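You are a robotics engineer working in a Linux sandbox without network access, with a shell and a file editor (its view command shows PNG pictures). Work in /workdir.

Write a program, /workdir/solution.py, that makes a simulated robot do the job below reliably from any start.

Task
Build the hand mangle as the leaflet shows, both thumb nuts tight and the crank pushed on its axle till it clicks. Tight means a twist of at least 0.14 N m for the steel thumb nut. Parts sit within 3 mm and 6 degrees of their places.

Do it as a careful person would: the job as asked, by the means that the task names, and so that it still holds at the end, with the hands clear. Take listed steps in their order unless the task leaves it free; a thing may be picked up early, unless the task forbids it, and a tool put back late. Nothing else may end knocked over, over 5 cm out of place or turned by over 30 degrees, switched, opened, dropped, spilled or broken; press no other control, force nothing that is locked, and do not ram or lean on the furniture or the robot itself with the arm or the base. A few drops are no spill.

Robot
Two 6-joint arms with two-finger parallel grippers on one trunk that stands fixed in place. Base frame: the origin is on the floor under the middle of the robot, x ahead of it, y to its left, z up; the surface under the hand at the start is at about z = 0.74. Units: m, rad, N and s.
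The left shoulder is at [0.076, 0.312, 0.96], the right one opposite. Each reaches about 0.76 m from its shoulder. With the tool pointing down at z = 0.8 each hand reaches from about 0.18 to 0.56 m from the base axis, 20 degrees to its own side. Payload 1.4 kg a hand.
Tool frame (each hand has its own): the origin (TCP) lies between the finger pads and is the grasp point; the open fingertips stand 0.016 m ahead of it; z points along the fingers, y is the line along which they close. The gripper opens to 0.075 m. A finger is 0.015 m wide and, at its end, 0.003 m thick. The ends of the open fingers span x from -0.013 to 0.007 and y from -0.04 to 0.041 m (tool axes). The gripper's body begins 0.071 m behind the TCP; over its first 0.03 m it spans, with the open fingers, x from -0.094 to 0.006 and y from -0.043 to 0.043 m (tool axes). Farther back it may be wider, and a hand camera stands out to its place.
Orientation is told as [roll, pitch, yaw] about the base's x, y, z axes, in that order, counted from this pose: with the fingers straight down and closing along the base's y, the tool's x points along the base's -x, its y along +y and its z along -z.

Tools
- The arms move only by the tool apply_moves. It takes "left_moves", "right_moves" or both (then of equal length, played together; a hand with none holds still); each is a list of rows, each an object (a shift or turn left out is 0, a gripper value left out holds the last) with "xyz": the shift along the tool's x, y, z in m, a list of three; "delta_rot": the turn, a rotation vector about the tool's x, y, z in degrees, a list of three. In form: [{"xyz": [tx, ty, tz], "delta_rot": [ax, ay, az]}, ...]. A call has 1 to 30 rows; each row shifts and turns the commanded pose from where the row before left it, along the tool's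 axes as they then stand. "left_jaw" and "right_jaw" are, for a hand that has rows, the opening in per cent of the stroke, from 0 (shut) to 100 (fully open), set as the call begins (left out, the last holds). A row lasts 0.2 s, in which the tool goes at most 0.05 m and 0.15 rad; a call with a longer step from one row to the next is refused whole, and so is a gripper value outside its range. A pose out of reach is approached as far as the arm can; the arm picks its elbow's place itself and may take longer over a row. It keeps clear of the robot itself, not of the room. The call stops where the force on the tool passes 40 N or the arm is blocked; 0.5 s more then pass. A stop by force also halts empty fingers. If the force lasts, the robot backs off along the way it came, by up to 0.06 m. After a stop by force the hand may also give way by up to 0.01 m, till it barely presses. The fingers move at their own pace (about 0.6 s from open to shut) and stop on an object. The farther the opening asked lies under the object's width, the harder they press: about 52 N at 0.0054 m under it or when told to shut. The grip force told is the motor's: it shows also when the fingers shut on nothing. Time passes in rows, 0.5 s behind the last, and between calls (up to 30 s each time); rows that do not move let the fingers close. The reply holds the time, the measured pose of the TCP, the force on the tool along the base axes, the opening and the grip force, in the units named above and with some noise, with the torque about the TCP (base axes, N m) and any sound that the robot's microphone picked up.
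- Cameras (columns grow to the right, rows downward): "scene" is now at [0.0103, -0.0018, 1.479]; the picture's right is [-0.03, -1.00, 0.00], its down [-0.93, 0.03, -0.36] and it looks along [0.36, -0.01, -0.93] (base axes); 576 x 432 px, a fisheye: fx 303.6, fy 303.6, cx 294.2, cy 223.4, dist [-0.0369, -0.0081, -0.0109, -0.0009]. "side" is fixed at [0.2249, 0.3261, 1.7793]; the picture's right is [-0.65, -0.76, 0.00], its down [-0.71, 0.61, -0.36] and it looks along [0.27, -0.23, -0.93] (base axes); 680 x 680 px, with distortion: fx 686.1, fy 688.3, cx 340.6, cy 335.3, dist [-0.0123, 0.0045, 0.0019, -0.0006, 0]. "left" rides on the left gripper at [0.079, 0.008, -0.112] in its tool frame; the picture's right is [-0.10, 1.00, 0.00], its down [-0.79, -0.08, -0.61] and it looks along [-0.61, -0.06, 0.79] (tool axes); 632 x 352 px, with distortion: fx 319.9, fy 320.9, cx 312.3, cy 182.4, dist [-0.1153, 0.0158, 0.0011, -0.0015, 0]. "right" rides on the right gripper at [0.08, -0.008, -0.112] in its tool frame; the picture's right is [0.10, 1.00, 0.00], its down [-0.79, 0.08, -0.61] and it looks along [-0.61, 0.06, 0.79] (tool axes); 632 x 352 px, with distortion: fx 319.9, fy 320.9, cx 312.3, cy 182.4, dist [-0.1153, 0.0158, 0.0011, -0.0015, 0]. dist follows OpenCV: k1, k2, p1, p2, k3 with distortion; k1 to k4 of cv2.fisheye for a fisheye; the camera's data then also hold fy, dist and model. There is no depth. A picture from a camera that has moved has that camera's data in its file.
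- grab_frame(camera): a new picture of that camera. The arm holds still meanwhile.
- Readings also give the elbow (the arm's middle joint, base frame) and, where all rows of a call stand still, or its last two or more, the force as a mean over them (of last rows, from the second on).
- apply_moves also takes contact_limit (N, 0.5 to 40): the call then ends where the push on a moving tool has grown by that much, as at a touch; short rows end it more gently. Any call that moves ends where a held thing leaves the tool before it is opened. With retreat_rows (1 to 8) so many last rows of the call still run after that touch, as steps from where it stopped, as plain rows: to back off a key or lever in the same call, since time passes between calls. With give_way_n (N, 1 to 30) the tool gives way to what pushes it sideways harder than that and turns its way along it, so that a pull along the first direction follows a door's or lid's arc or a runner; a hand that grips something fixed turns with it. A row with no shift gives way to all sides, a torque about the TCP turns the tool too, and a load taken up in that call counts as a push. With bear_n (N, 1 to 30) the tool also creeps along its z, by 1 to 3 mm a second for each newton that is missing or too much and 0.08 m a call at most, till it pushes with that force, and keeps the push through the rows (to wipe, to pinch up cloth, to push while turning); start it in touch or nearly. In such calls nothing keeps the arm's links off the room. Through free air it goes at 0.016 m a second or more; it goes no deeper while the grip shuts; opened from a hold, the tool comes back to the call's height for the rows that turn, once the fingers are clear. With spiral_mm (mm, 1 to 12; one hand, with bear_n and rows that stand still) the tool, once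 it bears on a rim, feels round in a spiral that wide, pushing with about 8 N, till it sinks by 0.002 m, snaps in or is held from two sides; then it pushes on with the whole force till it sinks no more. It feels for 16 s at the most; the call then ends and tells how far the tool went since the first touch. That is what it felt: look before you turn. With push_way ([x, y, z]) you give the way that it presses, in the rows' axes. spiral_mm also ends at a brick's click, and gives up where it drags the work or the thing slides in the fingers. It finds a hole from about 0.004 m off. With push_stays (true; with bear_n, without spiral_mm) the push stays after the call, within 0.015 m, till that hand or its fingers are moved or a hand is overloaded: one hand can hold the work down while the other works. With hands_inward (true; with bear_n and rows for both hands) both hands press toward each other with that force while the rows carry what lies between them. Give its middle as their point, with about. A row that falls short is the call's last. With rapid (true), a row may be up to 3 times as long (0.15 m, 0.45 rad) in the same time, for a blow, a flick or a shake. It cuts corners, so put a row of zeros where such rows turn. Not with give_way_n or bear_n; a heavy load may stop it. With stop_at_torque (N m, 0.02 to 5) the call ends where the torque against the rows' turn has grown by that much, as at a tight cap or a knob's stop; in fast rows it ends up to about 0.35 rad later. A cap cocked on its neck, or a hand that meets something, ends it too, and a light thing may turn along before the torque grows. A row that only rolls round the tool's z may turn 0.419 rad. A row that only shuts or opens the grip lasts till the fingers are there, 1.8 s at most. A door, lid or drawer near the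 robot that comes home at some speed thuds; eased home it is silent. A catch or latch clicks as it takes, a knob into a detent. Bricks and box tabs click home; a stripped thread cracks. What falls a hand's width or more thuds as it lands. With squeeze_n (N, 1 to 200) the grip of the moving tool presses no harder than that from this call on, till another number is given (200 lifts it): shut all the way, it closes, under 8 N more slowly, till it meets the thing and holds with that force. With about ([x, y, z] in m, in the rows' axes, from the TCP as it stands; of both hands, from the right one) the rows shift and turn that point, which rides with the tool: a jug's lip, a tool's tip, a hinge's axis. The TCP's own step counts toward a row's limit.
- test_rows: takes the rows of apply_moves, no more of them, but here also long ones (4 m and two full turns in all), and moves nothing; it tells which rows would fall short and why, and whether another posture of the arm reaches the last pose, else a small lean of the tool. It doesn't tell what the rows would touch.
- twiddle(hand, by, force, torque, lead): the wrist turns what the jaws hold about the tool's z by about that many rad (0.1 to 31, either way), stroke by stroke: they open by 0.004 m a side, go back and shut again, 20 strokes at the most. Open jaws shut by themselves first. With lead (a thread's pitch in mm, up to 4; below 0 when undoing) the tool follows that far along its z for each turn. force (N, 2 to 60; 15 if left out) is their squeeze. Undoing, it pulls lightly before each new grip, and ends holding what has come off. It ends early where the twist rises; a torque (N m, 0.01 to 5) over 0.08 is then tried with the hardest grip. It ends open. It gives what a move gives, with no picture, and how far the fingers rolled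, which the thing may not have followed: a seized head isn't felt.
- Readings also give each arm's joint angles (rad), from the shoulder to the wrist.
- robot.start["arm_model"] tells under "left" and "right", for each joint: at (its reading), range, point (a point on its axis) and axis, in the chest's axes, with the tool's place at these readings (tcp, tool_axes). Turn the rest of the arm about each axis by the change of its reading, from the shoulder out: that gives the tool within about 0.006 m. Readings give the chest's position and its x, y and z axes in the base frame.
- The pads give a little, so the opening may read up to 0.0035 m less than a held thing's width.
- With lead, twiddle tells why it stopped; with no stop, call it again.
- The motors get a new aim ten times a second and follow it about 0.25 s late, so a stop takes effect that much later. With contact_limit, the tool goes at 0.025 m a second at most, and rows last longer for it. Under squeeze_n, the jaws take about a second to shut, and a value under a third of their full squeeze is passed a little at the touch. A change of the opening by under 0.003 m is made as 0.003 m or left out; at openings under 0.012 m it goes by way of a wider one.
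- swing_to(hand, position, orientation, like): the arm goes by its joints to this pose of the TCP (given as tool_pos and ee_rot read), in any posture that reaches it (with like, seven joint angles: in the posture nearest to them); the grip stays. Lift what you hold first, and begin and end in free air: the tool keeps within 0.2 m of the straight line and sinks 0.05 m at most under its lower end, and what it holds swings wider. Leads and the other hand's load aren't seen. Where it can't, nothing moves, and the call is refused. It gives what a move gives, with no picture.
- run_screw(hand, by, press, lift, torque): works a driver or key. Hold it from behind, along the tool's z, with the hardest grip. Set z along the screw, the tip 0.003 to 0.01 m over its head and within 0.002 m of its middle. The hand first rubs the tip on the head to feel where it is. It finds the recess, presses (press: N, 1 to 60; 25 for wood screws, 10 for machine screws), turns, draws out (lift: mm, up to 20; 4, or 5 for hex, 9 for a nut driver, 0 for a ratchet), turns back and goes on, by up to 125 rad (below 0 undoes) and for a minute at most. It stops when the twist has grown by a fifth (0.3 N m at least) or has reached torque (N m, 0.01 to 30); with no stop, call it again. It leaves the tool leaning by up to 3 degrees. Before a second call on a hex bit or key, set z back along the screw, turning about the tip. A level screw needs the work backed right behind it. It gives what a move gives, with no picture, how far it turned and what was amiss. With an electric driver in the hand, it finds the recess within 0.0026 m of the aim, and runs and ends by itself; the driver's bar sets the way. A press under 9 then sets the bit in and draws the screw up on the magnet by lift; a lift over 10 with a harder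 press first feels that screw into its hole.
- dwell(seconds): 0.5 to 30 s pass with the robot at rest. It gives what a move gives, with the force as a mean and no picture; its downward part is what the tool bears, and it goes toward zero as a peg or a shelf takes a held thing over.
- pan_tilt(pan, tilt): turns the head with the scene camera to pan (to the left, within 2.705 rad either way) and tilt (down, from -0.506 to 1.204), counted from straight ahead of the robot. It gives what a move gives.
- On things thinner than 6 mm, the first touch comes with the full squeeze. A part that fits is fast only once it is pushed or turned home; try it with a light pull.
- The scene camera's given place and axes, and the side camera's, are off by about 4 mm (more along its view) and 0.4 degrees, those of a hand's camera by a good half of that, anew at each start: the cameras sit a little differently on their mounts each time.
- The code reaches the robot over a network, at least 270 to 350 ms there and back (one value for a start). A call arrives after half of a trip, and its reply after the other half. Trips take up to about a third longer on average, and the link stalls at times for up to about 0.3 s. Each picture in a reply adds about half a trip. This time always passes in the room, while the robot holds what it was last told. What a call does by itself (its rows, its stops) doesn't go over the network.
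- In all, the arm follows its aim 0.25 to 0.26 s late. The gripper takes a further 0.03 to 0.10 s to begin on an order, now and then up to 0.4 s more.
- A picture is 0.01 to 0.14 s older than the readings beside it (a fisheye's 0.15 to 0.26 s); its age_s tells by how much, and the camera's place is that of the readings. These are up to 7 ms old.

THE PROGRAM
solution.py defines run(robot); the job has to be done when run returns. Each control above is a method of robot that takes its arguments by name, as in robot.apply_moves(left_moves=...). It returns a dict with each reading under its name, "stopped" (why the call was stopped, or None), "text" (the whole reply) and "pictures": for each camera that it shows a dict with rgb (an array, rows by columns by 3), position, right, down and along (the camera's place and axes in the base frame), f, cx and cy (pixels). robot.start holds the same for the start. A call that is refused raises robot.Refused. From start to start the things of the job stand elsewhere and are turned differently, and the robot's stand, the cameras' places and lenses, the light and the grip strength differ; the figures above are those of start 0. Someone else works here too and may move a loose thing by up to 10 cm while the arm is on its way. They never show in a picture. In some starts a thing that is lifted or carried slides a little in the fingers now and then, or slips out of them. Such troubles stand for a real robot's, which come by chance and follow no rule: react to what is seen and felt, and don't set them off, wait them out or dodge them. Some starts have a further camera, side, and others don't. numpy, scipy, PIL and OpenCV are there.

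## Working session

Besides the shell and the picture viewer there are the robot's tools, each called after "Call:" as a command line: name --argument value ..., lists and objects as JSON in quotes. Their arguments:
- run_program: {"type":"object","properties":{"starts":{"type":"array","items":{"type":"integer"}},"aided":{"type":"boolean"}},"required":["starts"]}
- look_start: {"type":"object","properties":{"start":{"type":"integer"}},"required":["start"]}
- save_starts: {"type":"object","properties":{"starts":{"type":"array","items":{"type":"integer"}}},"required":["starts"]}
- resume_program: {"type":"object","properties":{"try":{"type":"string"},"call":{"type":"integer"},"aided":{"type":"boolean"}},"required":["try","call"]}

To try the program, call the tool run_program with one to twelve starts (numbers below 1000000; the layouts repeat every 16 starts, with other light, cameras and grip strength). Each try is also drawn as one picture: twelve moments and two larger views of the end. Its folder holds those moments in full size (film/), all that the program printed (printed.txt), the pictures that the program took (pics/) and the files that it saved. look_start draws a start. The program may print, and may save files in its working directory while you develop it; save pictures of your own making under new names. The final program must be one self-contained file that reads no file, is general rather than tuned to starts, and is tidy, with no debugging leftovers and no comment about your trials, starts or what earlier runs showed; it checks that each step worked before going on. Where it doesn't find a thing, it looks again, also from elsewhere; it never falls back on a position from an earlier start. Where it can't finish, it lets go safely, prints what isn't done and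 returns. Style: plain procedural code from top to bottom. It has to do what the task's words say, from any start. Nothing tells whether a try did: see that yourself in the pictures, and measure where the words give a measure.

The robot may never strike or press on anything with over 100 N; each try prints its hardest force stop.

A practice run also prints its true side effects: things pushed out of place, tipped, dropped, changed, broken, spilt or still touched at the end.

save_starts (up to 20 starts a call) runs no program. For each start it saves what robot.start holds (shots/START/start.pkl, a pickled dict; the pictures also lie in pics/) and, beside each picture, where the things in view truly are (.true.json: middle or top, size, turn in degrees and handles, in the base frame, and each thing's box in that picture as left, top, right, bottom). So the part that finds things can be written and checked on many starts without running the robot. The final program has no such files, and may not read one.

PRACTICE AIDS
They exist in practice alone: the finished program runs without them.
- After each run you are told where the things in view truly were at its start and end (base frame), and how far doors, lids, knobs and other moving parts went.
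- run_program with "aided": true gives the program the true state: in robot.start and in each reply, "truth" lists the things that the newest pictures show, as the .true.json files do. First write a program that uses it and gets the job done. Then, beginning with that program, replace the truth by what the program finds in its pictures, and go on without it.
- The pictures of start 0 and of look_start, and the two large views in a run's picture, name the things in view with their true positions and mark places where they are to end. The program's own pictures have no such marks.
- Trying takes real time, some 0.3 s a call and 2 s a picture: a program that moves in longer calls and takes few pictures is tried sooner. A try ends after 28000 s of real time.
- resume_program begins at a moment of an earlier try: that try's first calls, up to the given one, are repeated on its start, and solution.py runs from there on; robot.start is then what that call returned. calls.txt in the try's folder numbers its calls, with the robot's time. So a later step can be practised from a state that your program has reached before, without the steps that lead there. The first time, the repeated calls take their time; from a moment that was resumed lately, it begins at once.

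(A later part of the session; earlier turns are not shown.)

```bash
cd /workdir; cat src/e_moving.py src/g_start.py
```

```text
# ---------------------------------------------------------------- keeping clear

def balls(points, radius):
    points = np.reshape(points, (-1, 3))
    return np.c_[points, np.full(len(points), radius * MM)]


BODY_BALLS = np.vstack([
    balls(grid(np.linspace(-84, -3, 6), np.linspace(-35, 35, 6), [-77]) * MM, 12),
    balls(grid([-72, -44, -16], [-22, 0, 22], [-98]) * MM, 24), balls(grid([-44], [0], [-125]) * MM, 38),
    balls(grid([-44], [0], [-165, -220]) * MM, 54), balls(grid(np.arange(0, 70, 16), [0], [-122]) * MM, 17),
    balls(grid([82], [0], [-120]) * MM, 25)])
FINGER_BALLS = {s: np.vstack([balls(skin(FINGERS[s]['pieces'][:1], 4.5), 0), balls(skin(FINGERS[s]['pieces'][1:], 11), 1)])
                for s in BOTH}


def finger_balls(opening):
    return np.vstack([FINGER_BALLS[s] + [0, s * opening / 2, 0, 0] for s in BOTH])


def hand_balls(opening):
    return np.vstack([BODY_BALLS, finger_balls(opening)])


def laden_balls(hand):
    name, B = held(hand), hand_balls(arms[hand]['opening'])
    return np.vstack([B, balls(move(own_pose(name), SKIN[KINDS[name]]), 0)]) if name else B


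def obstacles():
    posed = dict(room=(ROOM, table()), trunk=(TRUNK, stand()), board=(SHAPES['board'], at()))
    posed.update({name: (shape_of(name), own_pose(name)) for name, thing in things.items() if not thing['hand']})
    if len(things) < len(KINDS):
        posed.update({name: (shape_of(name), T) for name, T in lost().items()}, unknown=(UNKNOWN, at()))
    return list(posed.values())


def clearance(T, B, posed, far=.03):
    """For each pose T: the gap between the balls B, carried by it, and the posed shapes (at most far)."""
    P = np.ascontiguousarray(move(np.reshape(T, (-1, 4, 4)), B[:, :3]).reshape(-1, 3).T, np.float32)
    radius = np.tile(B[:, 3], len(P.T) // len(B)).astype(np.float32)
    gap = np.full(len(radius), far)

    def near(i, V):
        low, high = V.min(0) - far, V.max(0) + far
        for k in (2, 1, 0):
            i = i[np.abs(P[k, i] - (low[k] + high[k]) / 2) < (high[k] - low[k]) / 2 + radius[i]]
        return i

    everywhere = np.arange(len(radius))
    for body, M in posed:
        some = near(everywhere, move(M, body['V']))
        for c in body['pieces'] if len(some) else ():
            i = near(some, move(M, c['V']))
            gap[i] = np.minimum(gap[i], outside([c], move(inv(M), P[:, i].T)) - radius[i])
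    return gap.reshape(np.shape(T)[:-2] + (len(B),)).min(-1)


# ---------------------------------------------------------------- moving the arms
# The joints are soft and have friction, so each trails its command by a lag that depends on the way it last moved.

WIND_UP = np.array([8, 20, 20, 14, 10, 10]) * 1e-3


class Stopped(Exception):
    """A move ended early."""


def note(reply):
    for hand, arm in arms.items():
        arm.update(q=inverse(hand, read_tool(reply, hand))[0], opening=reply[hand + '_opening'])
    return reply


def strides(hand, path):
    T = forward(hand, path)
    return untwist(inv(T[:-1]) @ T[1:])


def lengths(steps, shift_per_row, turn_per_row):
    return np.maximum(np.linalg.norm(steps[:, :3], axis=1) / shift_per_row, np.linalg.norm(steps[:, 3:], axis=1) / turn_per_row)


def between(path, s):
    return np.array([np.interp(s, np.arange(len(path)), column) for column in np.transpose(path)]).T


def play(robot, aims, **options):
    """Commands joint angles, a row at a time; aims holds a path for each hand that moves."""
    paths = {hand: np.vstack([arms[hand]['aim'], np.clip(path, Q_LOW + .005, Q_HIGH - .005)]) for hand, path in aims.items()}
    cuts = np.max([lengths(strides(hand, path), .045, .14) for hand, path in paths.items()], axis=0).astype(int) + 1
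    s = np.r_[0, np.cumsum(np.repeat(1 / cuts, cuts))]
    for first in range(0, len(s) - 1, 30):
        rows = {}
        for hand, path in paths.items():
            part = between(path, s[first:first + 31])
            rows[hand + '_moves'] = [dict(xyz=x[:3].tolist(), delta_rot=(x[3:] / DEG).tolist()) for x in strides(hand, part)]
            arms[hand]['aim'] = part[-1]
        reply = note(robot.apply_moves(**rows, **options))
        if reply['stopped']:
            for hand in aims:
                lose_aim(hand)
            raise Stopped(reply['stopped'])
    return reply


def lose_aim(hand):
    arms[hand].update(aim=arms[hand]['q'] - arms[hand]['lag'].mean(0), adrift=True)


def regain_aim(robot, hand):
    """After a call that moved the command by itself, sets it anew. The hand has to be in free air."""
    arm = arms[hand]
    if arm['adrift']:
        T = forward(hand, arm['aim'])
        note(robot.swing_to(hand=hand, position=T[:3, 3].tolist(), like=np.insert(arm['aim'], 2, 0).tolist(),
                            orientation=Rotation.from_matrix((T @ DOWN)[:3, :3]).as_euler('xyz').tolist()))
        arm['adrift'] = False


def paced(hand, corners, speed=.03):
    """Rows along straight lines in the joints, with a gentle start and end; speed is in m a row."""
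    dense = between(corners, np.linspace(0, len(corners) - 1, 20 * len(corners) - 19))
    s = np.r_[0, np.cumsum(lengths(strides(hand, dense), speed, speed * 4.2) + 1e-9)]
    count = int(s[-1]) + 2
    pace = np.cumsum(np.minimum(np.minimum(np.arange(count), np.arange(count)[::-1]) + 1, 2))
    return between(dense, np.interp(pace / pace[-1] * s[-1], s, np.arange(len(dense))))


def ahead_of(hand, path):
    """The commands under which the readings follow the path; also each joint's last way and how far it went so."""
    arm = arms[hand]
    way = (arm['q'] - arm['aim'] < arm['lag'].mean(0)).astype(int)
    turned_at, extreme, aims = arm['q'].copy(), arm['q'].copy(), []
    for q in path:
        onward = (q - extreme) * (2 * way - 1)
        turning = onward < -1e-3
        way = np.where(turning, 1 - way, way)
        turned_at, extreme = np.where(turning, extreme, turned_at), np.where(turning | (onward > 0), q, extreme)
        aims.append(q - arm['lag'][way, np.arange(6)])
    return np.array(aims), way, np.abs(extreme - turned_at)


def glide(robot, hand, path, free=True, **options):
    """Leads the readings along the path. From a move in free air it learns the joints' lag."""
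    arm = arms[hand]
    if (np.minimum(path - Q_LOW, Q_HIGH - path) < -.04).any():
        raise Stopped('out of reach')
    aims, way, run = ahead_of(hand, path)
    play(robot, {hand: np.vstack([aims, aims[-1]])}, **options)
    if free:
        if np.abs(arm['q'] - path[-1]).max() > .08:
            lose_aim(hand)
            raise Stopped('off course')
        j = np.flatnonzero(run > .7 * WIND_UP)
        usual = np.array([SAG + DRAG, SAG - DRAG])[way[j], j]
        arm['lag'][way[j], j] = np.clip((arm['q'] - arm['aim'])[j], usual - .02, usual + .02)


def line(hand, start, end, step):
    """The joints' rows for a straight move of the tool."""
    x = untwist(inv(start) @ end)
    count = int(lengths(x[None], step, step * 6)[0]) + 1
    return joints(hand, start @ twist(np.outer(np.arange(1, count + 1) / count, x)))[0]


def run_up(hand, T, way, run):
    """A path that ends with a straight run to T along the way, and in which every joint arrives with its known lag."""
    start = shift(-way * run) @ T
    first, second, last = joints(hand, np.array([shift(-way * .009) @ start, start, T]))[0]
    sense = np.where(last - second > -1e-3, 1, -1)
    wound = second - sense * np.maximum(sense * (second - first), WIND_UP - np.abs(last - second))
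    return np.vstack([paced(hand, [arms[hand]['q'], wound], .012), between([wound, second], [.33, .67, 1]),
                      line(hand, start, T, max(.003, run / 6))])


def raised(q, angle):
    """The arm lifted at the shoulder, the tool still pointing about the same way."""
    return np.clip(q + np.multiply.outer(angle, [0, -1, 0, 1, 0, 0]), Q_LOW + .05, Q_HIGH - .05)


def route(hand, goal):
    """Corners of the cheapest clear way in the joints from here to the goal."""
    q, lifts = arms[hand]['q'], np.array([0, .08, .17, .28, .42, .6])
    ways = [np.array([q, raised(q, a), raised(goal, b), goal]) for a, b in grid(lifts, lifts) if abs(a - b) < .45]
    s = np.r_[.5, np.linspace(1, 2, 5 + int(np.abs(goal - q).max() * 14)), 2.5]
    T = tool(hand, np.array([between(way, np.r_[0, s, 3]) for way in ways]))
    B = laden_balls(hand)
    gaps = clearance(T, np.vstack([B[:len(BODY_BALLS)], B[len(BODY_BALLS)::2]]), obstacles())
    steps = np.linalg.norm(np.diff(T[..., :3, 3], axis=1), axis=2) + .1 * np.linalg.norm(np.diff(T[..., :3, 0], axis=1), axis=2)
    tight = np.maximum(.028 - (gaps[:, 1:] + gaps[:, :-1]) / 2, 0) / .01
    worse = np.maximum(np.minimum(gaps[:, [0, -1]].min(1), .01) - gaps.min(1), 0) / .01
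    return ways[np.argmin((steps * (1 + 2 * tight ** 2)).sum(1) + worse)]


def park_pose(hand):
    return inverse(hand, at(300, 520 * SIDE[hand], 1010) @ turn(EZ, .6 * SIDE[hand]) @ turn(EY, -.3) @ DOWN)[0]


def travel(robot, hand, goal, **options):
    """Takes a hand to the joint angles goal, the other one having made way."""
    other = OTHER[hand]
    if np.abs(arms[other]['q'] - park_pose(other)).max() > .2 and not arms[other]['busy']:
        regain_aim(robot, other)
        glide(robot, other, paced(other, route(other, park_pose(other))))
    regain_aim(robot, hand)
    glide(robot, hand, paced(hand, route(hand, goal)), **options)


def jaw(hand, opening):
    return {hand + '_jaw': float(np.clip(opening / .075, 0, 1) * 100)}


def set_jaws(robot, hand, opening, rows=2, **options):
    return play(robot, {hand: [arms[hand]['aim']] * rows}, **jaw(hand, opening), **options)


def straight(robot, hand, T, step=.012, **options):
    glide(robot, hand, line(hand, tool(hand), T, step), False, **options)


def miss(hand, T, point=(0, 0, 0)):
    """How far a point of the tool is from where it would be at the tool pose T."""
    return move(tool(hand), point) - move(T, point)


def arrive(robot, hand, T):
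    """Comes to T along the fingers, and does so again while the readings show the fingertips beside it."""
    for _ in range(3):
        glide(robot, hand, run_up(hand, T, T[:3, 2], .02))
        if np.linalg.norm(np.cross(miss(hand, T, .01 * EZ), T[:3, 2])) < .0015:
            break


def pressing(hand, force, point=(0, 0, 0)):
    """What to add to the command for a point of the tool to press with a force (board's axes) where it is."""
    return jacobian(hand, arms[hand]['q'], point)[:3].T @ (force @ stand()[:3, :3]) / STIFFNESS


def pushing(hand, T, force, point=(0, 0, 0), step=.005):
    """The commands for a straight move to T at whose end a point of the tool presses with a force."""
    aims = ahead_of(hand, line(hand, tool(hand), T, step))[0]
    aims = aims[np.minimum(np.arange(max(len(aims), 4) + 1), len(aims) - 1)] + pressing(hand, force, point)
    return aims + np.outer([.75, .5, .25] + [0] * (len(aims) - 3), arms[hand]['aim'] - aims[0])


def relax(hand):
    """The command under which the arm stays where it is without pressing on anything."""
    return arms[hand]['q'] - arms[hand]['lag'].mean(0)


# ---------------------------------------------------------------- looking from somewhere

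def view_pose(hand, target, distance, bearing, elevation):
    """Tool poses whose camera has the target in the part of the picture that the fingers leave free."""
    sight = turn(EZ, bearing) @ turn(EY, elevation) @ pose(np.array([[0, 0, 1], [1, 0, 0], [0, 1, 0]]))
    return shift(target) @ sight @ shift(np.multiply.outer(-distance, EZ)) @ turn(EX, -15 * DEG) @ inv(arms[hand]['eye'])


def view(robot, target, distance=.25, hands=tuple(SIDE), askew=0):
    """Looks at a point from a good place; askew (rad) asks for a view more from one side."""
    best = []
    for hand in hands:
        toward = target - move(stand(), [.06, .3 * SIDE[hand], .96])
        d, aside, elevation = grid(distance * np.array([.85, 1, 1.2]), np.arange(-60, 61, 20) * DEG, np.arange(30, 71, 10) * DEG).T
        T = view_pose(hand, target, d, np.arctan2(toward[1], toward[0]) + aside, elevation)
        q, room = joints(hand, T, False)
        eyes = (T @ arms[hand]['eye'])[:, :3, 3]
        rays = target + unit(eyes - target)[:, None] * np.arange(.05, .2, .01)[:, None]
        score = (np.minimum(room, .15) * 30 + clearance(T, laden_balls(hand), obstacles()) * 300 +
                 clearance(shift(rays), balls(np.zeros(3), 0), obstacles(), .012).min(1) * 80 -
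                 (aside - askew) ** 2 - 3 * (elevation - 55 * DEG) ** 2 - 8 * (d / distance - 1) ** 2 -
                 2 * np.linalg.norm(toward[:2]) - .1 * np.abs(q - arms[hand]['q']).sum(1))
        best.append((score.max(), hand, q[score.argmax()]))
    score, hand, q = max(best, key=lambda option: option[0])
    travel(robot, hand, q, **({} if held(hand) else jaw(hand, 0 if arms[hand]['sighted'] else .075)))
    return look(robot, hand)


# ---------------------------------------------------------------- finding the kit

JIG_PLACES = dict(
    frame_1=at(FRAME_JIGS[0], 195) @ turn(EZ, np.pi / 2), frame_2=at(FRAME_JIGS[1], 195) @ turn(EZ, np.pi / 2),
    lower_roller=at(-65, ROLLER_JIGS[0], 17) @ turn(EZ, -np.pi / 2), upper_roller=at(-65, ROLLER_JIGS[1], 17) @ turn(EZ, -np.pi / 2),
    bar=at(*BAR_JIG, 8))


def find_board(robot):
    """Finds the board with the head camera."""
    for tilt in (1.1, .95, 1.2):
        note(robot.pan_tilt(pan=0, tilt=tilt))
        note(robot.dwell(seconds=.5))
        pic = take_picture(robot, 'scene')
        forget('head', spread(4, 8))
        forget('stand', np.array([60, 80, 4, .1, .1, 100]) * 1e-3)
        put('base', at(), spread(.01, .01))
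        for name, T in JIG_PLACES.items():
            put(name, T, spread(1, 15) * ON_FLAT)
        if digest(pic, 20000)['match'] > .35:
            return True
    return False



SURVEY = np.array([(-60, 140, 0), (-90, 280, 0), (-215, 280, 0), (-215, 130, 0), (-215, -10, 0), (-70, -130, 0),
                   (-215, -160, 0), (-215, -330, 0), (-80, -370, 0), (30, -290, 0)]) * MM


def survey(robot):
    """Looks over the whole board, left hand first."""
    for target in SURVEY:
        view(robot, target, .22 if target[0] < -.1 else .26, ['left' if target[1] > -.05 else 'right'])


def find(robot, name):
    """Looks round until a thing is found, beginning where it was last."""
    targets = np.vstack([SURVEY, move(table(), SURVEY[2:] - [.04, 0, 0]), move(table(), [[-.1, .43, 0], [-.1, -.47, 0], [.15, -.4, 0]])])
    if name in world['last']:
        last = move(world['last'][name], shape_of(name)['mid'])
        targets = np.vstack([[last] * 2, targets[np.argsort(np.linalg.norm(targets - last, axis=1))]])
    for count, target in enumerate([*targets, *targets]):
        askew = .6 * (-1) ** (count + count // len(targets))
        vote = discover(name, album)
        if .05 < vote < .7:
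            place = middle(name)
            del things[name]
            view(robot, place, .19 + SHAPES[KINDS[name]]['radius'] / 2, askew=askew)
            vote = discover(name, album)
        if vote > (.35 if count < len(targets) else .2):
            return True
        things.pop(name, None)
        view(robot, target, .24, askew=askew)
    return False


def find_missing(robot):
    """Finds all things whose place is not known, the large ones first. Returns those that it could not find."""
    return [name for name in sorted(KINDS, key=lambda name: -shape_of(name)['radius']) if name not in things and not find(robot, name)]
```

```bash
cd /workdir; cat src/f_planning.py
```

```text
# ---------------------------------------------------------------- where the parts go, and how to hold them

def pair(kind, z, x=0, flip=0):
    return [(kind, at(x, STUD_Y, z)), (kind, at(-x, -STUD_Y, z) @ turn(EZ, flip))]


# The leaflet's steps, in their order.
SEATS = [('pan', at(z=BASE_TOP)), *pair('frame', BASE_TOP, flip=np.pi), *pair('lower_bearing', 44),
         ('lower_roller', at(z=64.5)), ('upper_roller', at(z=98.5)), *pair('upper_bearing', 100.4), *pair('buffer', 119),
         ('bar', at(z=135)), *pair('nut', 149, STUD_X), ('apron', at(SOCKET_X, 0, BASE_TOP)), ('crank', at(0, -117, 98.5))]
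# How far before its seat a part first meets its guides, and how far before it the fingers may let go (mm).
ENTRY = dict(pan=6, frame=136, lower_bearing=72, lower_roller=57.5, upper_roller=23.5, upper_bearing=15.6, buffer=9,
             bar=23, nut=9, apron=14, crank=21)
LET_GO = dict(lower_bearing=(0, 10, 22, 36), upper_bearing=(0, 4, 7), crank=(8,))
SYMMETRY = dict(dict.fromkeys(('pan', 'lower_bearing', 'upper_bearing', 'bar', 'apron'), turns(EZ, 2)),
                frame=turns(EZ, 1), crank=turns(EZ, 1), nut=turns(EZ, 24), upper_roller=turns(EY, 36),
                lower_roller=products(turns(EZ, 2), turns(EY, 36)),
                buffer=products(turns(EZ, 24), about(8 * MM * EZ, turns(EX, 2))))
# A pinch: its point, the line that the fingers close along, the width there, and how much less it is liked.
BEARING_PINCHES = ([((x, 0, z), EY, 26, (z - 9) / 30 + abs(x) / 40) for x in (-5, 0, 5) for z in (9, 12, 15, 18)] +
                   [((0, y, z), EX, 26, .2 + (z - 9) / 30) for y in (-10, 10) for z in (9, 12, 15)])
ROLLER_PINCHES = [((0, y, 0), EX, 34, abs(y) / 120) for y in range(-60, 61, 20)]
PINCHES = dict(
    pan=[((0, y, z), EX, 55.6, abs(y) / 200 + z / 100) for y in range(-60, 61, 20) for z in (12, 16)] +
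        [((0, y, 15), EY, 1.6, .8) for y in (-80, 80)] +
        [((x, y, 15), EX, 1.6, .15 + abs(y) / 100) for x in (-27, 27) for y in range(-60, 61, 20)],
    frame=[((0, 0, z), EX, 56, .1) for z in (60, 80)] + [((x, 0, z), EY, 15.6, 0) for x in (-18, 18) for z in (55, 70, 82)],
    lower_bearing=BEARING_PINCHES, upper_bearing=BEARING_PINCHES, lower_roller=ROLLER_PINCHES, upper_roller=ROLLER_PINCHES,
    buffer=[((0, 0, z), EY, 20.2, (z - 8) / 20) for z in (8, 10, 12)] + [((0, 0, 8), EZ, 16, .2)],
    bar=[((0, y, z), EX, 54, abs(y) / 150) for y in range(-60, 61, 20) for z in (7, 10)],
    nut=[((0, 0, z), EY, 24, (z - 11) / 30) for z in (11, 13)] + [((0, 0, 8.5), EZ, 17, .3)],
    apron=[((0, y, 51.6), turn(EY, a * DEG)[:3, 0], 39.6, abs(y) / 200 + abs(a) / 100)
           for y in range(-60, 61, 20) for a in (-28, -20, -12, 0, 12, 20, 28)] + [((0, y, 25), EX, 12, .3) for y in (-42, 42)],
    crank=[((0, -15, z), EY, 6.7, .1) for z in (-25, -35)] + [((0, -10.5, 0), EY, 21, .3)] +
          [((0, y, -60), EZ, 24, .1) for y in (-32, -45)] + [((0, -10, 0), EX, 24, 0), ((0, -15, -35), EX, 23.2, 0)],
    board=[((-125, y, z), EY, 42.6, z / 20) for y in ROLLER_JIGS for z in (8.5, 9.5, 10.5, 11.5)] +
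          [((x, APRON_JIG, z), EY, 26.8, z / 20) for x in (-27, -15) for z in (8.5, 10, 11.5)])
PINCH_AT, OPEN_WIDER, RELEASE_WIDER = 10 * MM, 14 * MM, 7 * MM
HANDLE_ROOM = box((-95, 30), (APRON_JIG - 32, APRON_JIG + 32), (0, 60), 'brown')
grasp_lists = {}


def grasps(kind):
    """The tool poses in a shape's frame at which the fingers fit round it, with widths and dislikes."""
    if kind not in grasp_lists:
        rows = []
        for point, axis, width, dislike in PINCHES[kind]:
            ways = products(bend(EY, axis), turns(EY, 36), turns(EZ, 2))
            G = at(*point) @ ways @ shift(-PINCH_AT * EZ)
            fits = np.min([clearance(G @ shift(-back * EZ), hand_balls(min(width * MM + OPEN_WIDER, .075)),
                                     [(SHAPES[kind], at())], .005) for back in (0, .015)], axis=0) > .002
            fits &= clearance(G, finger_balls(width * MM + .002), [(SHAPES[kind], at())], .005) > -.0005
            rows += [(g, width * MM, dislike) for g in G[fits]]
        grasp_lists[kind] = [np.array(column) for column in zip(*rows)]
    return grasp_lists[kind]


def way_in(kind):
    return EY if kind == 'crank' else -EZ


def seat_poses(kind, seat):
    return seat @ (turns(EY, 24) if kind == 'crank' else SYMMETRY[kind])


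def ease(hand, T, openings, posed, later=None):
    """Rates runs of tool poses T[run, step]: 1 for ample reach and room, below 0 where it can't be done.
    With later, the board is thought of as moved by that pose."""
    room = joints(hand, T if later is None else later @ T, False)[1].min(1)
    score = np.minimum(room - .03, 0) - 1
    for step in range(T.shape[1]):
        live = (room > .03) & (score > 0 if step else True)
        for opening in np.unique(openings[live, step]):
            i = np.flatnonzero(live & (openings[:, step] == opening))
            gap = clearance(T[i, step], BODY_BALLS, posed, .01) / .01
            gap[gap > 0] = np.minimum(gap[gap > 0], clearance(T[i[gap > 0], step], finger_balls(opening), posed, .004) / .004)
            score[i] = np.minimum(score[i], gap) if step else np.minimum(gap, (room[i] - .03) / .12)
    return score


def pick_ease(hand, T, width, posed, later=None):
    """Rates taking hold at the tool poses T: coming in along the fingers, and lifting."""
    runs = np.stack([T, T @ at(z=-25), at(z=25) @ T], 1)
    return ease(hand, runs, np.minimum(width[:, None] + [OPEN_WIDER, OPEN_WIDER, 0], .075), posed, later)


def seat_ease(hand, kind, T, width, posed, later=None):
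    """Rates the tool poses T at a part's seat, and tells how far before the seat to let go."""
    scores, drops, way = [], np.array(LET_GO.get(kind, [0])) * MM, way_in(kind)
    for drop in drops:
        end, entry = shift(-way * drop) @ T, shift(-way * (ENTRY[kind] + 14) * MM) @ T
        runs = np.stack([end, end @ at(z=-25), shift(-way * (ENTRY[kind] * MM + drop) / 2) @ T, entry], 1)
        score = ease(hand, runs, width[:, None] + [RELEASE_WIDER, RELEASE_WIDER, 0, 0], posed, later)
        scores.append(np.where(score > 0, score * (1 - drop / .05), score))
    return np.max(scores, axis=0), drops[np.argmax(scores, axis=0)]


def surroundings(but, later=None, built=0):
    """The obstacles but some; with built, as they will be when so many steps are done."""
    back = at() if later is None else inv(later)
    posed = [(ROOM, back @ table()), (TRUNK, back @ stand())] + [(SHAPES['board'], at())] * ('board' not in but)
    done = [kind for kind, seat in SEATS[:built]]
    posed += [(shape_of(name), own_pose(name)) for name, thing in things.items() if name not in but and not thing['hand']
              and (thing['seat'] is not None or KINDS[name] not in done or KINDS[name] == KINDS[but[0]])]
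    return posed + [(SHAPES[kind], own_pose('base') @ seat) for kind, seat in SEATS[len(built_in()):built]]


def pick_table(hand, name, later=None):
    """For each grasp: its rating where the thing lies now, and the best of its like tool poses."""
    G, width, dislike = grasps(KINDS[name])
    T = (own_pose(name) @ SYMMETRY[KINDS[name]])[None] @ G[:, None]
    score = np.full(T.shape[:2], -1.)
    down = T[..., 2, 2] < -.2
    score[down] = pick_ease(hand, T[down], np.broadcast_to(width[:, None], down.shape)[down], surroundings([name], later), later)
    best = (score - .2 * strain(hand, T, later)).argmax(1)
    return score[np.arange(len(G)), best], T[np.arange(len(G)), best]


def strain(hand, T, later=None):
    """How far the wrist is from its middle, and the tool from pointing down."""
    q = joints(hand, T if later is None else later @ T, False)[0]
    return .15 * q[..., 5] ** 2 + .3 * (q[..., 4] - np.pi / 2) ** 2 + 1 + T[..., 2, 2]


def seat_table(hand, name, step, later=None):
    """For each grasp: its rating at the step's seat, the best of its like tool poses, and the gap to let go at."""
    kind, seat = SEATS[step]
    G, width, dislike = grasps(kind)
    T = seat_poses(kind, own_pose('base') @ seat)[None] @ G[:, None]
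    score, drop = np.full(T.shape[:2], -1.), np.zeros(T.shape[:2])
    down = T[..., 2, 2] < (-.995 if kind == 'nut' else -.2)
    score[down], drop[down] = seat_ease(hand, kind, T[down], np.broadcast_to(width[:, None], down.shape)[down],
                                        surroundings([name], later, step), later)
    best = np.arange(len(G)), (score - .2 * strain(hand, T, later)).argmax(1)
    return score[best], T[best], drop[best]


def together(*scores):
    low = np.min(scores, axis=0)
    return np.where(low > 0, np.sqrt(np.abs(low)) + .3 * np.mean(scores, axis=0), low - 5)


def direct_plan(name, step, later=None):
    """The best way to take a thing from where it lies straight to the step's seat."""
    G, width, dislike = grasps(KINDS[name])
    plans = []
    for hand in SIDE:
        taking, take = pick_table(hand, name, later)
        setting, goal, drop = seat_table(hand, name, step, later)
        score = together(taking, setting) - .5 * dislike - .1 * strain(hand, goal, later) - .05 * strain(hand, take, later)
        j = score.argmax()
        plans.append(dict(score=score[j], hand=hand, take=inv(own_pose(name)) @ take[j], width=width[j],
                          goal=goal[j], grasp=G[j], drop=drop[j]))
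    return max(plans, key=lambda plan: plan['score'])


def grounded(kind, T):
    return shift(-move(T, SHAPES[kind]['V'])[..., 2].min(-1)[..., None] * EZ) @ T


def rests(kind):
    """The poses in which a shape stands firmly on a flat top, the usual one first."""
    T = grounded(kind, np.array([turn(EY, np.pi / 2)] * (kind == 'crank') + [*turns(EY, 4), *turn(EX, [np.pi / 2, -np.pi / 2])]))
    P = move(T, SKIN[kind])
    aside = np.where(P[..., 2:] < .0016, (P - P.mean(1, keepdims=True)) @ turns(EZ, 12)[:, :3, 0].T, -1).max(1).min(1)
    return T[(aside > .14 * P[..., 2].mean(1)) | (np.arange(len(T)) == 0)]


def flat_ease(T, width):
    """Rates tool poses by the hand's room over a flat top at height 0."""
    def room(B):
        return (T[..., 2, :3] @ B[:, :3].T + T[..., 2, 3:] - B[:, 3]).min(-1)
    fingers = room(finger_balls(0)) - np.abs(T[..., 2, 1]) * (width + OPEN_WIDER) / 2
    return np.minimum(np.minimum(room(BODY_BALLS) / .01, fingers / .004), 1)


def reach_ease(hand, T, later=None):
    room = joints(hand, T if later is None else later @ T, False)[1]
    return np.minimum((room - .06) / .15, 1)


def free_places(name, rest):
    """Poses on the board in which a thing would lie well clear of the others."""
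    kind = KINDS[name]
    centred = shift(-move(rest, SHAPES[kind]['mid']) * [1, 1, 0])
    T = products(shift(grid(np.arange(-200, 61, 32), np.arange(-330, 320, 32), [0]) * MM), turns(EZ, 12), centred)
    points = move(rest, SKIN[kind][::len(SKIN[kind]) // 50 + 1])
    P = move(T, points) / MM
    T = T[((P[..., 0] > BOARD_X[0] + 20) & (P[..., 0] < BOARD_X[1] - 5) & (P[..., 1] > BOARD_Y[0] + 10) & (P[..., 1] < BOARD_Y[1] - 10)).all(1)]
    others = [(dict(SHAPES['board'], pieces=SHAPES['board']['pieces'][1:] + [HANDLE_ROOM]), at())] + surroundings([name])[3:]
    gap = clearance(T, balls(points, 0), others, .025)
    return T[gap > .01], gap[gap > .01] / .025


def staging_plan(name, step, later=None):
    """The best way to lay a thing down anew so that it can go to its seat from there, or be set upright."""
    kind = KINDS[name]
    G, width, dislike = grasps(kind)
    tilts = np.array([0, -10, 10, -20, 20] if SHAPES[kind]['radius'] < .03 else [0]) * DEG
    R = rests(kind)
    # put_down[rest, tilt, grasp]: the tool's pose as the thing, tilted about the line of the pinch, touches the top
    put_down = grounded(kind, R[:, None, None] @ G @ turn(EY, tilts)[:, None] @ inv(G)) @ G
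    putting = np.minimum(flat_ease(put_down, width), np.where(np.abs(put_down[..., 2, 1]) < .6, 1 - np.abs(tilts)[:, None] * 1.8, -1))
    lying = flat_ease(R[:, None] @ G, width)
    taking, take = zip(*(pick_table(hand, name) for hand in SIDE))
    setting = np.array([seat_table(hand, name, step, later)[0] for hand in SIDE])
    hands, plans = list(SIDE), []
    for r, rest in enumerate(R):
        onward = together(*np.broadcast_arrays(lying[r], [putting[0].max(0)] * 2 if r else setting))
        now = together(*np.broadcast_arrays(np.array(taking), putting[r].max(0))) - .5 * dislike
        if now.max() < -1 or onward.max() < -1:
            continue
        places, roomy = free_places(name, rest)
        ranked = []
        for liking, poses, moved in ((now, put_down[r, putting[r].argmax(0), np.arange(len(G))], None), (onward - .5 * dislike, rest @ G, later)):
            options = [(h, j) for h in range(2) for j in peaks(liking[h], np.c_[G[:, :3, 1:3].reshape(-1, 6), G[:, :3, 3] * 10], .2, 7) if liking[h, j] > -1]
            T = np.array([places @ poses[j] for h, j in options])
            score = np.array([liking[h, j] + 1.5 * reach_ease(hands[h], t, moved) - .1 * strain(hands[h], t, moved) for (h, j), t in zip(options, T)])
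            ranked.append((np.array(options)[score.argmax(0)], T[score.argmax(0), np.arange(len(places))], score.max(0)))
        (first, goal, a), (second, again, b) = ranked
        far = np.linalg.norm(places[:, :3, 3] - middle(name), axis=1)
        total = a + .7 * b + .5 * roomy - .6 * far - 1.8 * (r > 0)
        for i in peaks(total, places[:, :2, [0, 3]].reshape(-1, 4) * [.05, 1, .05, 1], .02, 25):
            (h, j), (k, m) = first[i], second[i]
            here = pick_ease(hands[h], at(z=1) @ goal[i][None], width[[j]], surroundings([name]))[0]
            next_time = pick_ease(hands[k], again[i][None], width[[m]], surroundings([name], later), later)[0]
            plans.append(dict(score=total[i] + together(here) + .2 * together(next_time), possible=here > 0, hand=hands[h],
                              take=inv(own_pose(name)) @ take[h][j], width=width[j], goal=goal[i], grasp=G[j], rest=places[i] @ rest))
    return max((plan for plan in plans if plan['possible']), key=lambda plan: plan['score'], default=None)


def handle_plan(hand, later, but=()):
    """The best hold on a jig for one hand to move the board by later, with some things thought away."""
    G, width, dislike = grasps('board')
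    own = np.flatnonzero((G[:, 1, 3] * SIDE[hand] > 0) & (G[:, 2, 2] < -.2))
    G, width = G[own], width[own]
    runs, openings = np.stack([G, G @ at(z=-25), G], 1), width[:, None] + [OPEN_WIDER, OPEN_WIDER, 0]
    scores = [ease(hand, runs, openings, surroundings([*but, 'board'], moved), moved) for moved in (None, later)]
    # the command has to lead the soft wrist by much, and must still be within the joints' range
    q = joints(hand, np.array([G, later @ G]), False)[0]
    pull = 20 * unit(move(later, G[0, :3, 3]) - G[0, :3, 3]) @ stand()[:3, :3]
    lead = pull @ jacobian(hand, q)[..., :3, :] / STIFFNESS
    spare = np.minimum(np.minimum(q + lead - Q_LOW, Q_HIGH - q - lead).min((0, 2)), 0)
    j = (together(*scores) - dislike[own] + 3 * spare - np.abs(lead).max((0, 2))).argmax()
    return dict(score=together(*scores)[j], take=G[j], width=width[j])
```

```bash
cd /workdir; cat src/h_handling.py src/i_building.py
```

```text
# ---------------------------------------------------------------- taking hold and letting go

SQUEEZE = dict(buffer=15)
AXIS = dict(nut=EZ, buffer=EZ, lower_roller=EY, upper_roller=EY)


def hover(robot, hand, T, width):
    """Brings the open fingers just before the tool pose T, and looks."""
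    travel(robot, hand, joints(hand, T @ at(z=-50))[0], **jaw(hand, width + OPEN_WIDER))
    glide(robot, hand, run_up(hand, T @ at(z=-28), T[:3, 2], .012))
    look(robot, hand)


def come_to(robot, hand, name, plan):
    """Brings the open fingers round a thing. Tells whether the thing was there as planned."""
    planned, V = own_pose(name), shape_of(name)['V']
    hover(robot, hand, planned @ plan['take'], plan['width'])
    if name not in things or np.linalg.norm(move(own_pose(name), V) - move(planned, V), axis=1).max() > .006:
        return False
    arrive(robot, hand, own_pose(name) @ plan['take'])
    return True


def pick(robot, name, plan):
    """Grips a thing and lifts it. Tells whether it is held."""
    hand, arm = plan['hand'], arms[plan['hand']]
    if not come_to(robot, hand, name, plan):
        return False
    lying = own_pose(name) @ plan['take'] @ inv(plan['grasp'])
    set_jaws(robot, hand, 0, 6, squeeze_n=SQUEEZE.get(KINDS[name], 200))
    album.clear()
    if not -.003 - .004 * (KINDS[name] in SQUEEZE) < arm['opening'] - plan['width'] < .002 or arm['opening'] < .0008:
        let_go(robot, hand, plan['width'] + OPEN_WIDER)
        del things[name]
        return False
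    # the pads centre the thing and square it up; along them it stays where it was
    off = untwist(inv(tool(hand)) @ lying @ plan['grasp']) * [1, 0, 1, 0, 1, 0]
    put(name, twist(off) @ inv(plan['grasp']), np.array([1, .6, 1, 15, 30, 15]) * 1e-3, hand)
    arm.update(grip=arm['opening'], origin=dict(plan, goal=tool(hand), rest=lying))
    straight(robot, hand, at(z=35) @ tool(hand), .008)
    return True


def let_go(robot, hand, opening):
    """Opens the fingers without a jerk and draws back along them."""
    play(robot, {hand: between([arms[hand]['aim'], relax(hand)], [.5, 1])})
    set_jaws(robot, hand, opening)
    name = held(hand)
    if name:
        put(name, where(name), spread(2, 30))
    straight(robot, hand, tool(hand) @ at(z=-35), .007)
    album.clear()


def check_grip(robot, hand, name):
    """Looks at a held thing, which may have slid in the fingers."""
    if arms[hand]['opening'] < .6 * arms[hand]['grip']:
        raise Stopped('slipped out')
    loosen(name, spread(.3, 5))
    pic = look(robot, hand)
    if pic['matches'].get(name, (0, 0))[0] < .5:
        retrace(pic, name, np.array([4, .7, 4, 30, 150, 30]) * 1e-3)
        look(robot, hand)


def carrying(name, poses, near, axis=None):
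    """The tool pose, as like the one given as can be, that brings a held thing to one of the poses.
    The thing may be turned about its axis."""
    options = poses @ inv(own_pose(name))
    best = (options[:, :3, :3] * near[:3, :3]).sum((1, 2)).argmax()
    if axis is None:
        return options[best]
    angle = untwist(near @ inv(options[best]))[3:] @ poses[best, :3, :3] @ axis
    return poses[best] @ turn(axis, angle) @ inv(own_pose(name))


def lay_down(robot, name, plan):
    """Sets a held thing down at its planned place."""
    hand, kind = plan['hand'], KINDS[name]
    poses = plan['goal'] @ inv(plan['grasp']) @ SYMMETRY[kind]
    travel(robot, hand, joints(hand, at(z=35) @ carrying(name, poses, plan['goal'], AXIS.get(kind)))[0])
    check_grip(robot, hand, name)
    T = carrying(name, poses, plan['goal'], AXIS.get(kind))
    glide(robot, hand, run_up(hand, at(z=9) @ T, -EZ, .012))
    straight(robot, hand, at(z=-1.5) @ T, .003)
    off = untwist(where(name) @ inv(T @ own_pose(name)))[5] * EZ
    there = about(middle(name), spin(off)) @ shift((middle(name) - move(T @ own_pose(name), shape_of(name)['mid'])) * [1, 1, 0])
    let_go(robot, hand, plan['width'] + OPEN_WIDER)
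    put(name, there @ plan['rest'], spread(2, 2 / shape_of(name)['radius']) * ON_FLAT)
    look(robot, hand)


def restage(robot, name, step, later=None):
    """Lays a thing down anew, better for the step. Tells whether there was a way to."""
    plan = staging_plan(name, step, later)
    if plan and pick(robot, name, plan):
        lay_down(robot, name, plan)
    return plan is not None


def free_hands(robot):
    """After a stop: draws the hands back, and puts what one still holds where it was taken from."""
    note(robot.dwell(seconds=.6))
    album.clear()
    for hand, arm in arms.items():
        name = held(hand)
        if name and arm['opening'] < .6 * arm['grip']:
            world['last'][name] = grounded(KINDS[name], where(name))
            del things[name]
        elif name:
            withdraw(robot, hand, name)
            lay_down(robot, name, arm['origin'])
        elif arm['adrift'] or arm['busy']:
            let_go(robot, hand, arm['opening'] + RELEASE_WIDER)
        arm['busy'] = False


def withdraw(robot, hand, name):
    """Takes a held thing straight out of the guides that it may be in."""
    back = -way_in(KINDS[name]) if middle(name)[2] > .04 else EZ
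    lifts = np.arange(.01, .16, .01)
    gaps = clearance(shift(np.outer(lifts, back)) @ where(name), balls(SKIN[KINDS[name]], 0), surroundings([name]))
    straight(robot, hand, shift(back * lifts[np.argmax(gaps > .008)]) @ tool(hand), .008)


# ---------------------------------------------------------------- moving the board

def drag_board(robot, goal, tolerance):
    """Moves the board by its jigs until the robot stands at goal on it. Tells whether it got there."""
    for hand, arm in arms.items():
        plan = handle_plan(hand, stand() @ inv(goal))
        hover(robot, hand, plan['take'], plan['width'])
        arrive(robot, hand, at(z=-1.5) @ plan['take'])
        arm['busy'] = True
        set_jaws(robot, hand, 0, 4, squeeze_n=200)
        if not -.003 < arm['opening'] - plan['width'] < .002:
            raise Stopped('no hold on the board')
    grips, forces, reach = {hand: tool(hand) for hand in SIDE}, dict.fromkeys(SIDE, 8.), .006
    for _ in range(30):
        if board_error(goal) < tolerance or max(np.linalg.norm(miss(hand, grips[hand], PINCH_AT * EZ)) for hand in SIDE) > .006:
            break
        step = twist(untwist(stand() @ inv(goal)) * min(1, reach / board_error(goal)) * [1, 1, 0, 0, 0, 1])
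        reach = np.clip(2 * haul(robot, grips, step, forces), .006, .025)
    play(robot, {hand: between([arms[hand]['aim'], relax(hand)], [.25, .5, .75, 1]) for hand in SIDE})
    for hand, arm in arms.items():
        let_go(robot, hand, arm['opening'] + OPEN_WIDER)
    for hand, arm in arms.items():
        arm['busy'] = False
        look(robot, hand)
    return board_error(goal) < 2 * tolerance


def haul(robot, grips, step, forces):
    """Moves the gripped board by one step, learning the forces that this takes. Returns how far it went."""
    before = np.array([move(tool(hand), PINCH_AT * EZ) for hand in SIDE])
    ways = dict(zip(SIDE, unit(move(step, before) - before)))
    paths = {hand: pushing(hand, step @ grips[hand], forces[hand] * ways[hand], PINCH_AT * EZ, .004) for hand in SIDE}
    count = max(len(path) for path in paths.values())
    play(robot, {hand: between(path, np.linspace(0, len(path) - 1, count)) for hand, path in paths.items()})
    for hand in SIDE:
        short = -miss(hand, step @ grips[hand], PINCH_AT * EZ) @ ways[hand] / MM
        forces[hand] = np.clip(forces[hand] + np.clip(.5 * short, -3, 3), 0, 32)
    after = np.array([move(tool(hand), PINCH_AT * EZ) for hand in SIDE])
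    went = (after - before).mean(0) * [1, 1, 0]
    swing = bend(*unit(np.diff([before, after], axis=1)[:, 0] * [1, 1, 0]))
    world['stand'] = inv(shift(went) @ about(before.mean(0), swing)) @ stand()
    world['X'][SLOT['stand']] = 0
    loosen('stand', np.array([2, 2, 0, 0, 0, 5]) * 1e-3)
    for hand in SIDE:
        loosen((hand, 'drift'), spread(1, 5))
        look(robot, hand)
    return np.linalg.norm(went)


def board_error(goal):
    """How far the mangle's base is from where it would be with the robot standing at goal."""
    ends = np.array([[0, .13, 0], [0, -.13, 0]])
    return np.linalg.norm((move(stand() @ inv(goal), ends) - ends)[:, :2], axis=1).max()


# ---------------------------------------------------------------- putting a part in its seat

GUIDE = dict(lower_bearing='frame', lower_roller='lower_bearing', upper_roller='frame', upper_bearing='frame',
             buffer='upper_bearing', crank='upper_roller')
NUDGES = np.array([(0, 0), (0, 0), (1, 0), (-1, 0), (0, 1), (0, -1), (1.4, 1.4), (-1.4, -1.4), (1.4, -1.4), (-1.4, 1.4)]) * 1.1 * MM


def seat_of(step):
    """The step's seat, shifted as the parts that guide it are."""
    kind, seat = SEATS[step][0], own_pose('base') @ SEATS[step][1]
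    shifts = []
    for name in built_in():
        nominal = own_pose('base') @ things[name]['seat']
        if KINDS[name] == GUIDE.get(kind) and nominal[1, 3] * seat[1, 3] > -.002:
            V = move(nominal, shape_of(name)['V'])
            point = np.clip(seat[:3, 3], V.min(0), V.max(0))
            shifts.append(move(own_pose(name) @ inv(nominal), point) - point)
    return shift(np.mean(shifts or [np.zeros(3)], axis=0) * [1, 1, kind == 'crank']) @ seat


def seating(name, step, plan, gap=0):
    """The tool pose at which the held part is so far before its seat."""
    kind = KINDS[name]
    T = carrying(name, seat_poses(kind, seat_of(step)), plan['goal'], EY if kind == 'crank' else AXIS.get(kind))
    return shift(-way_in(kind) * gap) @ T


def leading_points(name, T):
    """The points of a held part, in the tool, that lead when the tool is at T."""
    kind = KINDS[name]
    V = move(own_pose(name), shape_of(name)['V'])
    ahead = move(T, V) @ way_in(kind)
    return V[ahead > ahead.max() - .008]


def gap_left(name, step, plan):
    T = seating(name, step, plan)
    return -miss(plan['hand'], T, leading_points(name, T)).mean(0) @ way_in(KINDS[name])


def line_up(robot, name, step, plan, nudge):
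    """Brings the held part just before its guides, again and again until the picture shows it in line."""
    hand, way = plan['hand'], way_in(KINDS[name])
    for count in range(5):
        T = shift(nudge) @ seating(name, step, plan, ENTRY[KINDS[name]] * MM + .005)
        glide(robot, hand, run_up(hand, T, way, .012))
        check_grip(robot, hand, name)
        T = shift(nudge) @ seating(name, step, plan)
        if np.linalg.norm(np.cross(miss(hand, T, leading_points(name, T)), way), axis=1).max() < (.6 + .15 * count) * MM:
            break


def sink(robot, name, step, plan, end):
    """Moves the held part into its guides, pressing where it sticks. Tells whether it came within end of the seat."""
    hand, way = plan['hand'], way_in(KINDS[name])
    entry, force = ENTRY[KINDS[name]] * MM, 0
    for _ in range(20):
        gap = gap_left(name, step, plan)
        if gap < end + .0012:
            return True
        advance = 0 if force else min(gap - end, .03 if gap < entry - .003 else gap - entry + .005)
        point = leading_points(name, tool(hand)).mean(0)
        play(robot, {hand: pushing(hand, shift(way * max(advance, .001)) @ tool(hand), force * way, point)})
        progress = gap - gap_left(name, step, plan)
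        force = 0 if progress > max(advance - .002, .5 * advance, .002 * (force > 0)) else force + 4
        if force > (8 if gap > entry - .003 else 12):
            break
    jolt(.6)
    check_grip(robot, hand, name)
    return gap_left(name, step, plan) < end + .0012


def insert(robot, name, step, plan, end):
    """Brings a held part within end of its seat, trying a little to each side where it does not go in."""
    hand, kind = plan['hand'], KINDS[name]
    way, entry = way_in(kind), ENTRY[kind] * MM
    travel(robot, hand, joints(hand, seating(name, step, plan, entry + .026))[0])
    check_grip(robot, hand, name)
    for a, b in NUDGES:
        line_up(robot, name, step, plan, a * EX + b * np.cross(EX, way))
        if sink(robot, name, step, plan, end):
            return True
        straight(robot, hand, shift(way * (gap_left(name, step, plan) - entry - .012)) @ tool(hand), .008)
    return False


def displacement(name):
    """How far a built-in part is from its seat, at most."""
    V = shape_of(name)['V']
    axis = EY if KINDS[name] == 'crank' else AXIS.get(KINDS[name])
    V = V if axis is None else np.outer(V @ axis, axis)
    return np.linalg.norm(move(own_pose(name), V) - move(own_pose('base') @ things[name]['seat'], V), axis=1).max()


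def release(robot, name, step, plan):
    """Lets a part go in its guides and looks whether it sits."""
    hand, kind = plan['hand'], KINDS[name]
    T = seating(name, step, plan) @ own_pose(name)
    let_go(robot, hand, plan['width'] + RELEASE_WIDER)
    put(name, T, spread(1, 15), seat=SEATS[step][1] @ inv(seat_of(step)) @ T)
    jolt(.6)
    pic = look(robot, hand)
    if pic['matches'].get(name, (0, 0))[0] < .5:
        retrace(pic, name, np.array([2, 2, 2 + plan['drop'] / MM / 2, 60, 60, 60]) * 1e-3)
        look(robot, hand)
    if displacement(name) > .003:
        things[name]['seat'] = None
    return things[name]['seat'] is not None


def next_part(robot, step):
    """The part for a step, if it can be found: of two, the one that lies more to the seat's side."""
    kind, seat = SEATS[step]
    names = [name for name in KINDS if KINDS[name] == kind and name not in built_in()]
    found = [name for name in names if name in things or find(robot, name)]
    return max(found, key=lambda name: middle(name) @ [-.2, np.sign(seat[1, 3]), 0], default=None)


def try_step(robot, step):
    """One attempt at a step of the leaflet. Tells whether it is done."""
    name = next_part(robot, step)
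    if name is None:
        return False
    plan = direct_plan(name, step)
    if plan['score'] < .45 and restage(robot, name, step) or plan['score'] < -1 or not pick(robot, name, plan):
        return False
    kind = KINDS[name]
    if not insert(robot, name, step, plan, (ENTRY[kind] - 1) * MM if kind == 'nut' else plan['drop']):
        raise Stopped('does not go in')
    if kind == 'nut':
        return screw_on(robot, name, step, plan)
    return release(robot, name, step, plan)


def lies_well(name, later):
    """Whether a thing lies flat on the board, where it will ride along and can be taken afterwards."""
    T, (x, y, z) = own_pose(name), middle(name) / MM
    flat = move(T, shape_of(name)['V'])[:, 2].min() > -.002 and np.abs(T[2, :3]).max() > .99
    rolls = KINDS[name] in ('nut', 'buffer') and abs(T[2, 2]) < .9
    inside = BOARD_X[0] + 8 < x < BOARD_X[1] - 12 and BOARD_Y[0] + 8 < y < BOARD_Y[1] - 8
    handles = [handle_plan(hand, later, set(loose()) - JIG_PLACES.keys() - {name})['score'] for hand in SIDE]
    return flat and inside and not rolls and min(handles) > .6 and max(pick_table(hand, name, later)[0].max() for hand in SIDE) > .4


def gather(robot, name, later):
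    """One attempt to have a thing lie well on the board. Tells whether nothing more is to be done for it."""
    if name not in things and not find(robot, name) or name in JIG_PLACES or lies_well(name, later):
        return True
    steps = [step for step, (kind, seat) in enumerate(SEATS) if kind == KINDS[name]]
    return not restage(robot, name, steps[-int(middle(name)[1] < 0)], later)


def persist(robot, attempts, action, *arguments):
    """Repeats an action until it tells of success, freeing the hands after each stop."""
    stopped = False
    for _ in range(attempts):
        try:
            if stopped:
                free_hands(robot)
                stopped = False
            if action(robot, *arguments):
                return True
        except (Stopped, robot.Refused):
            stopped = True
    return False
```

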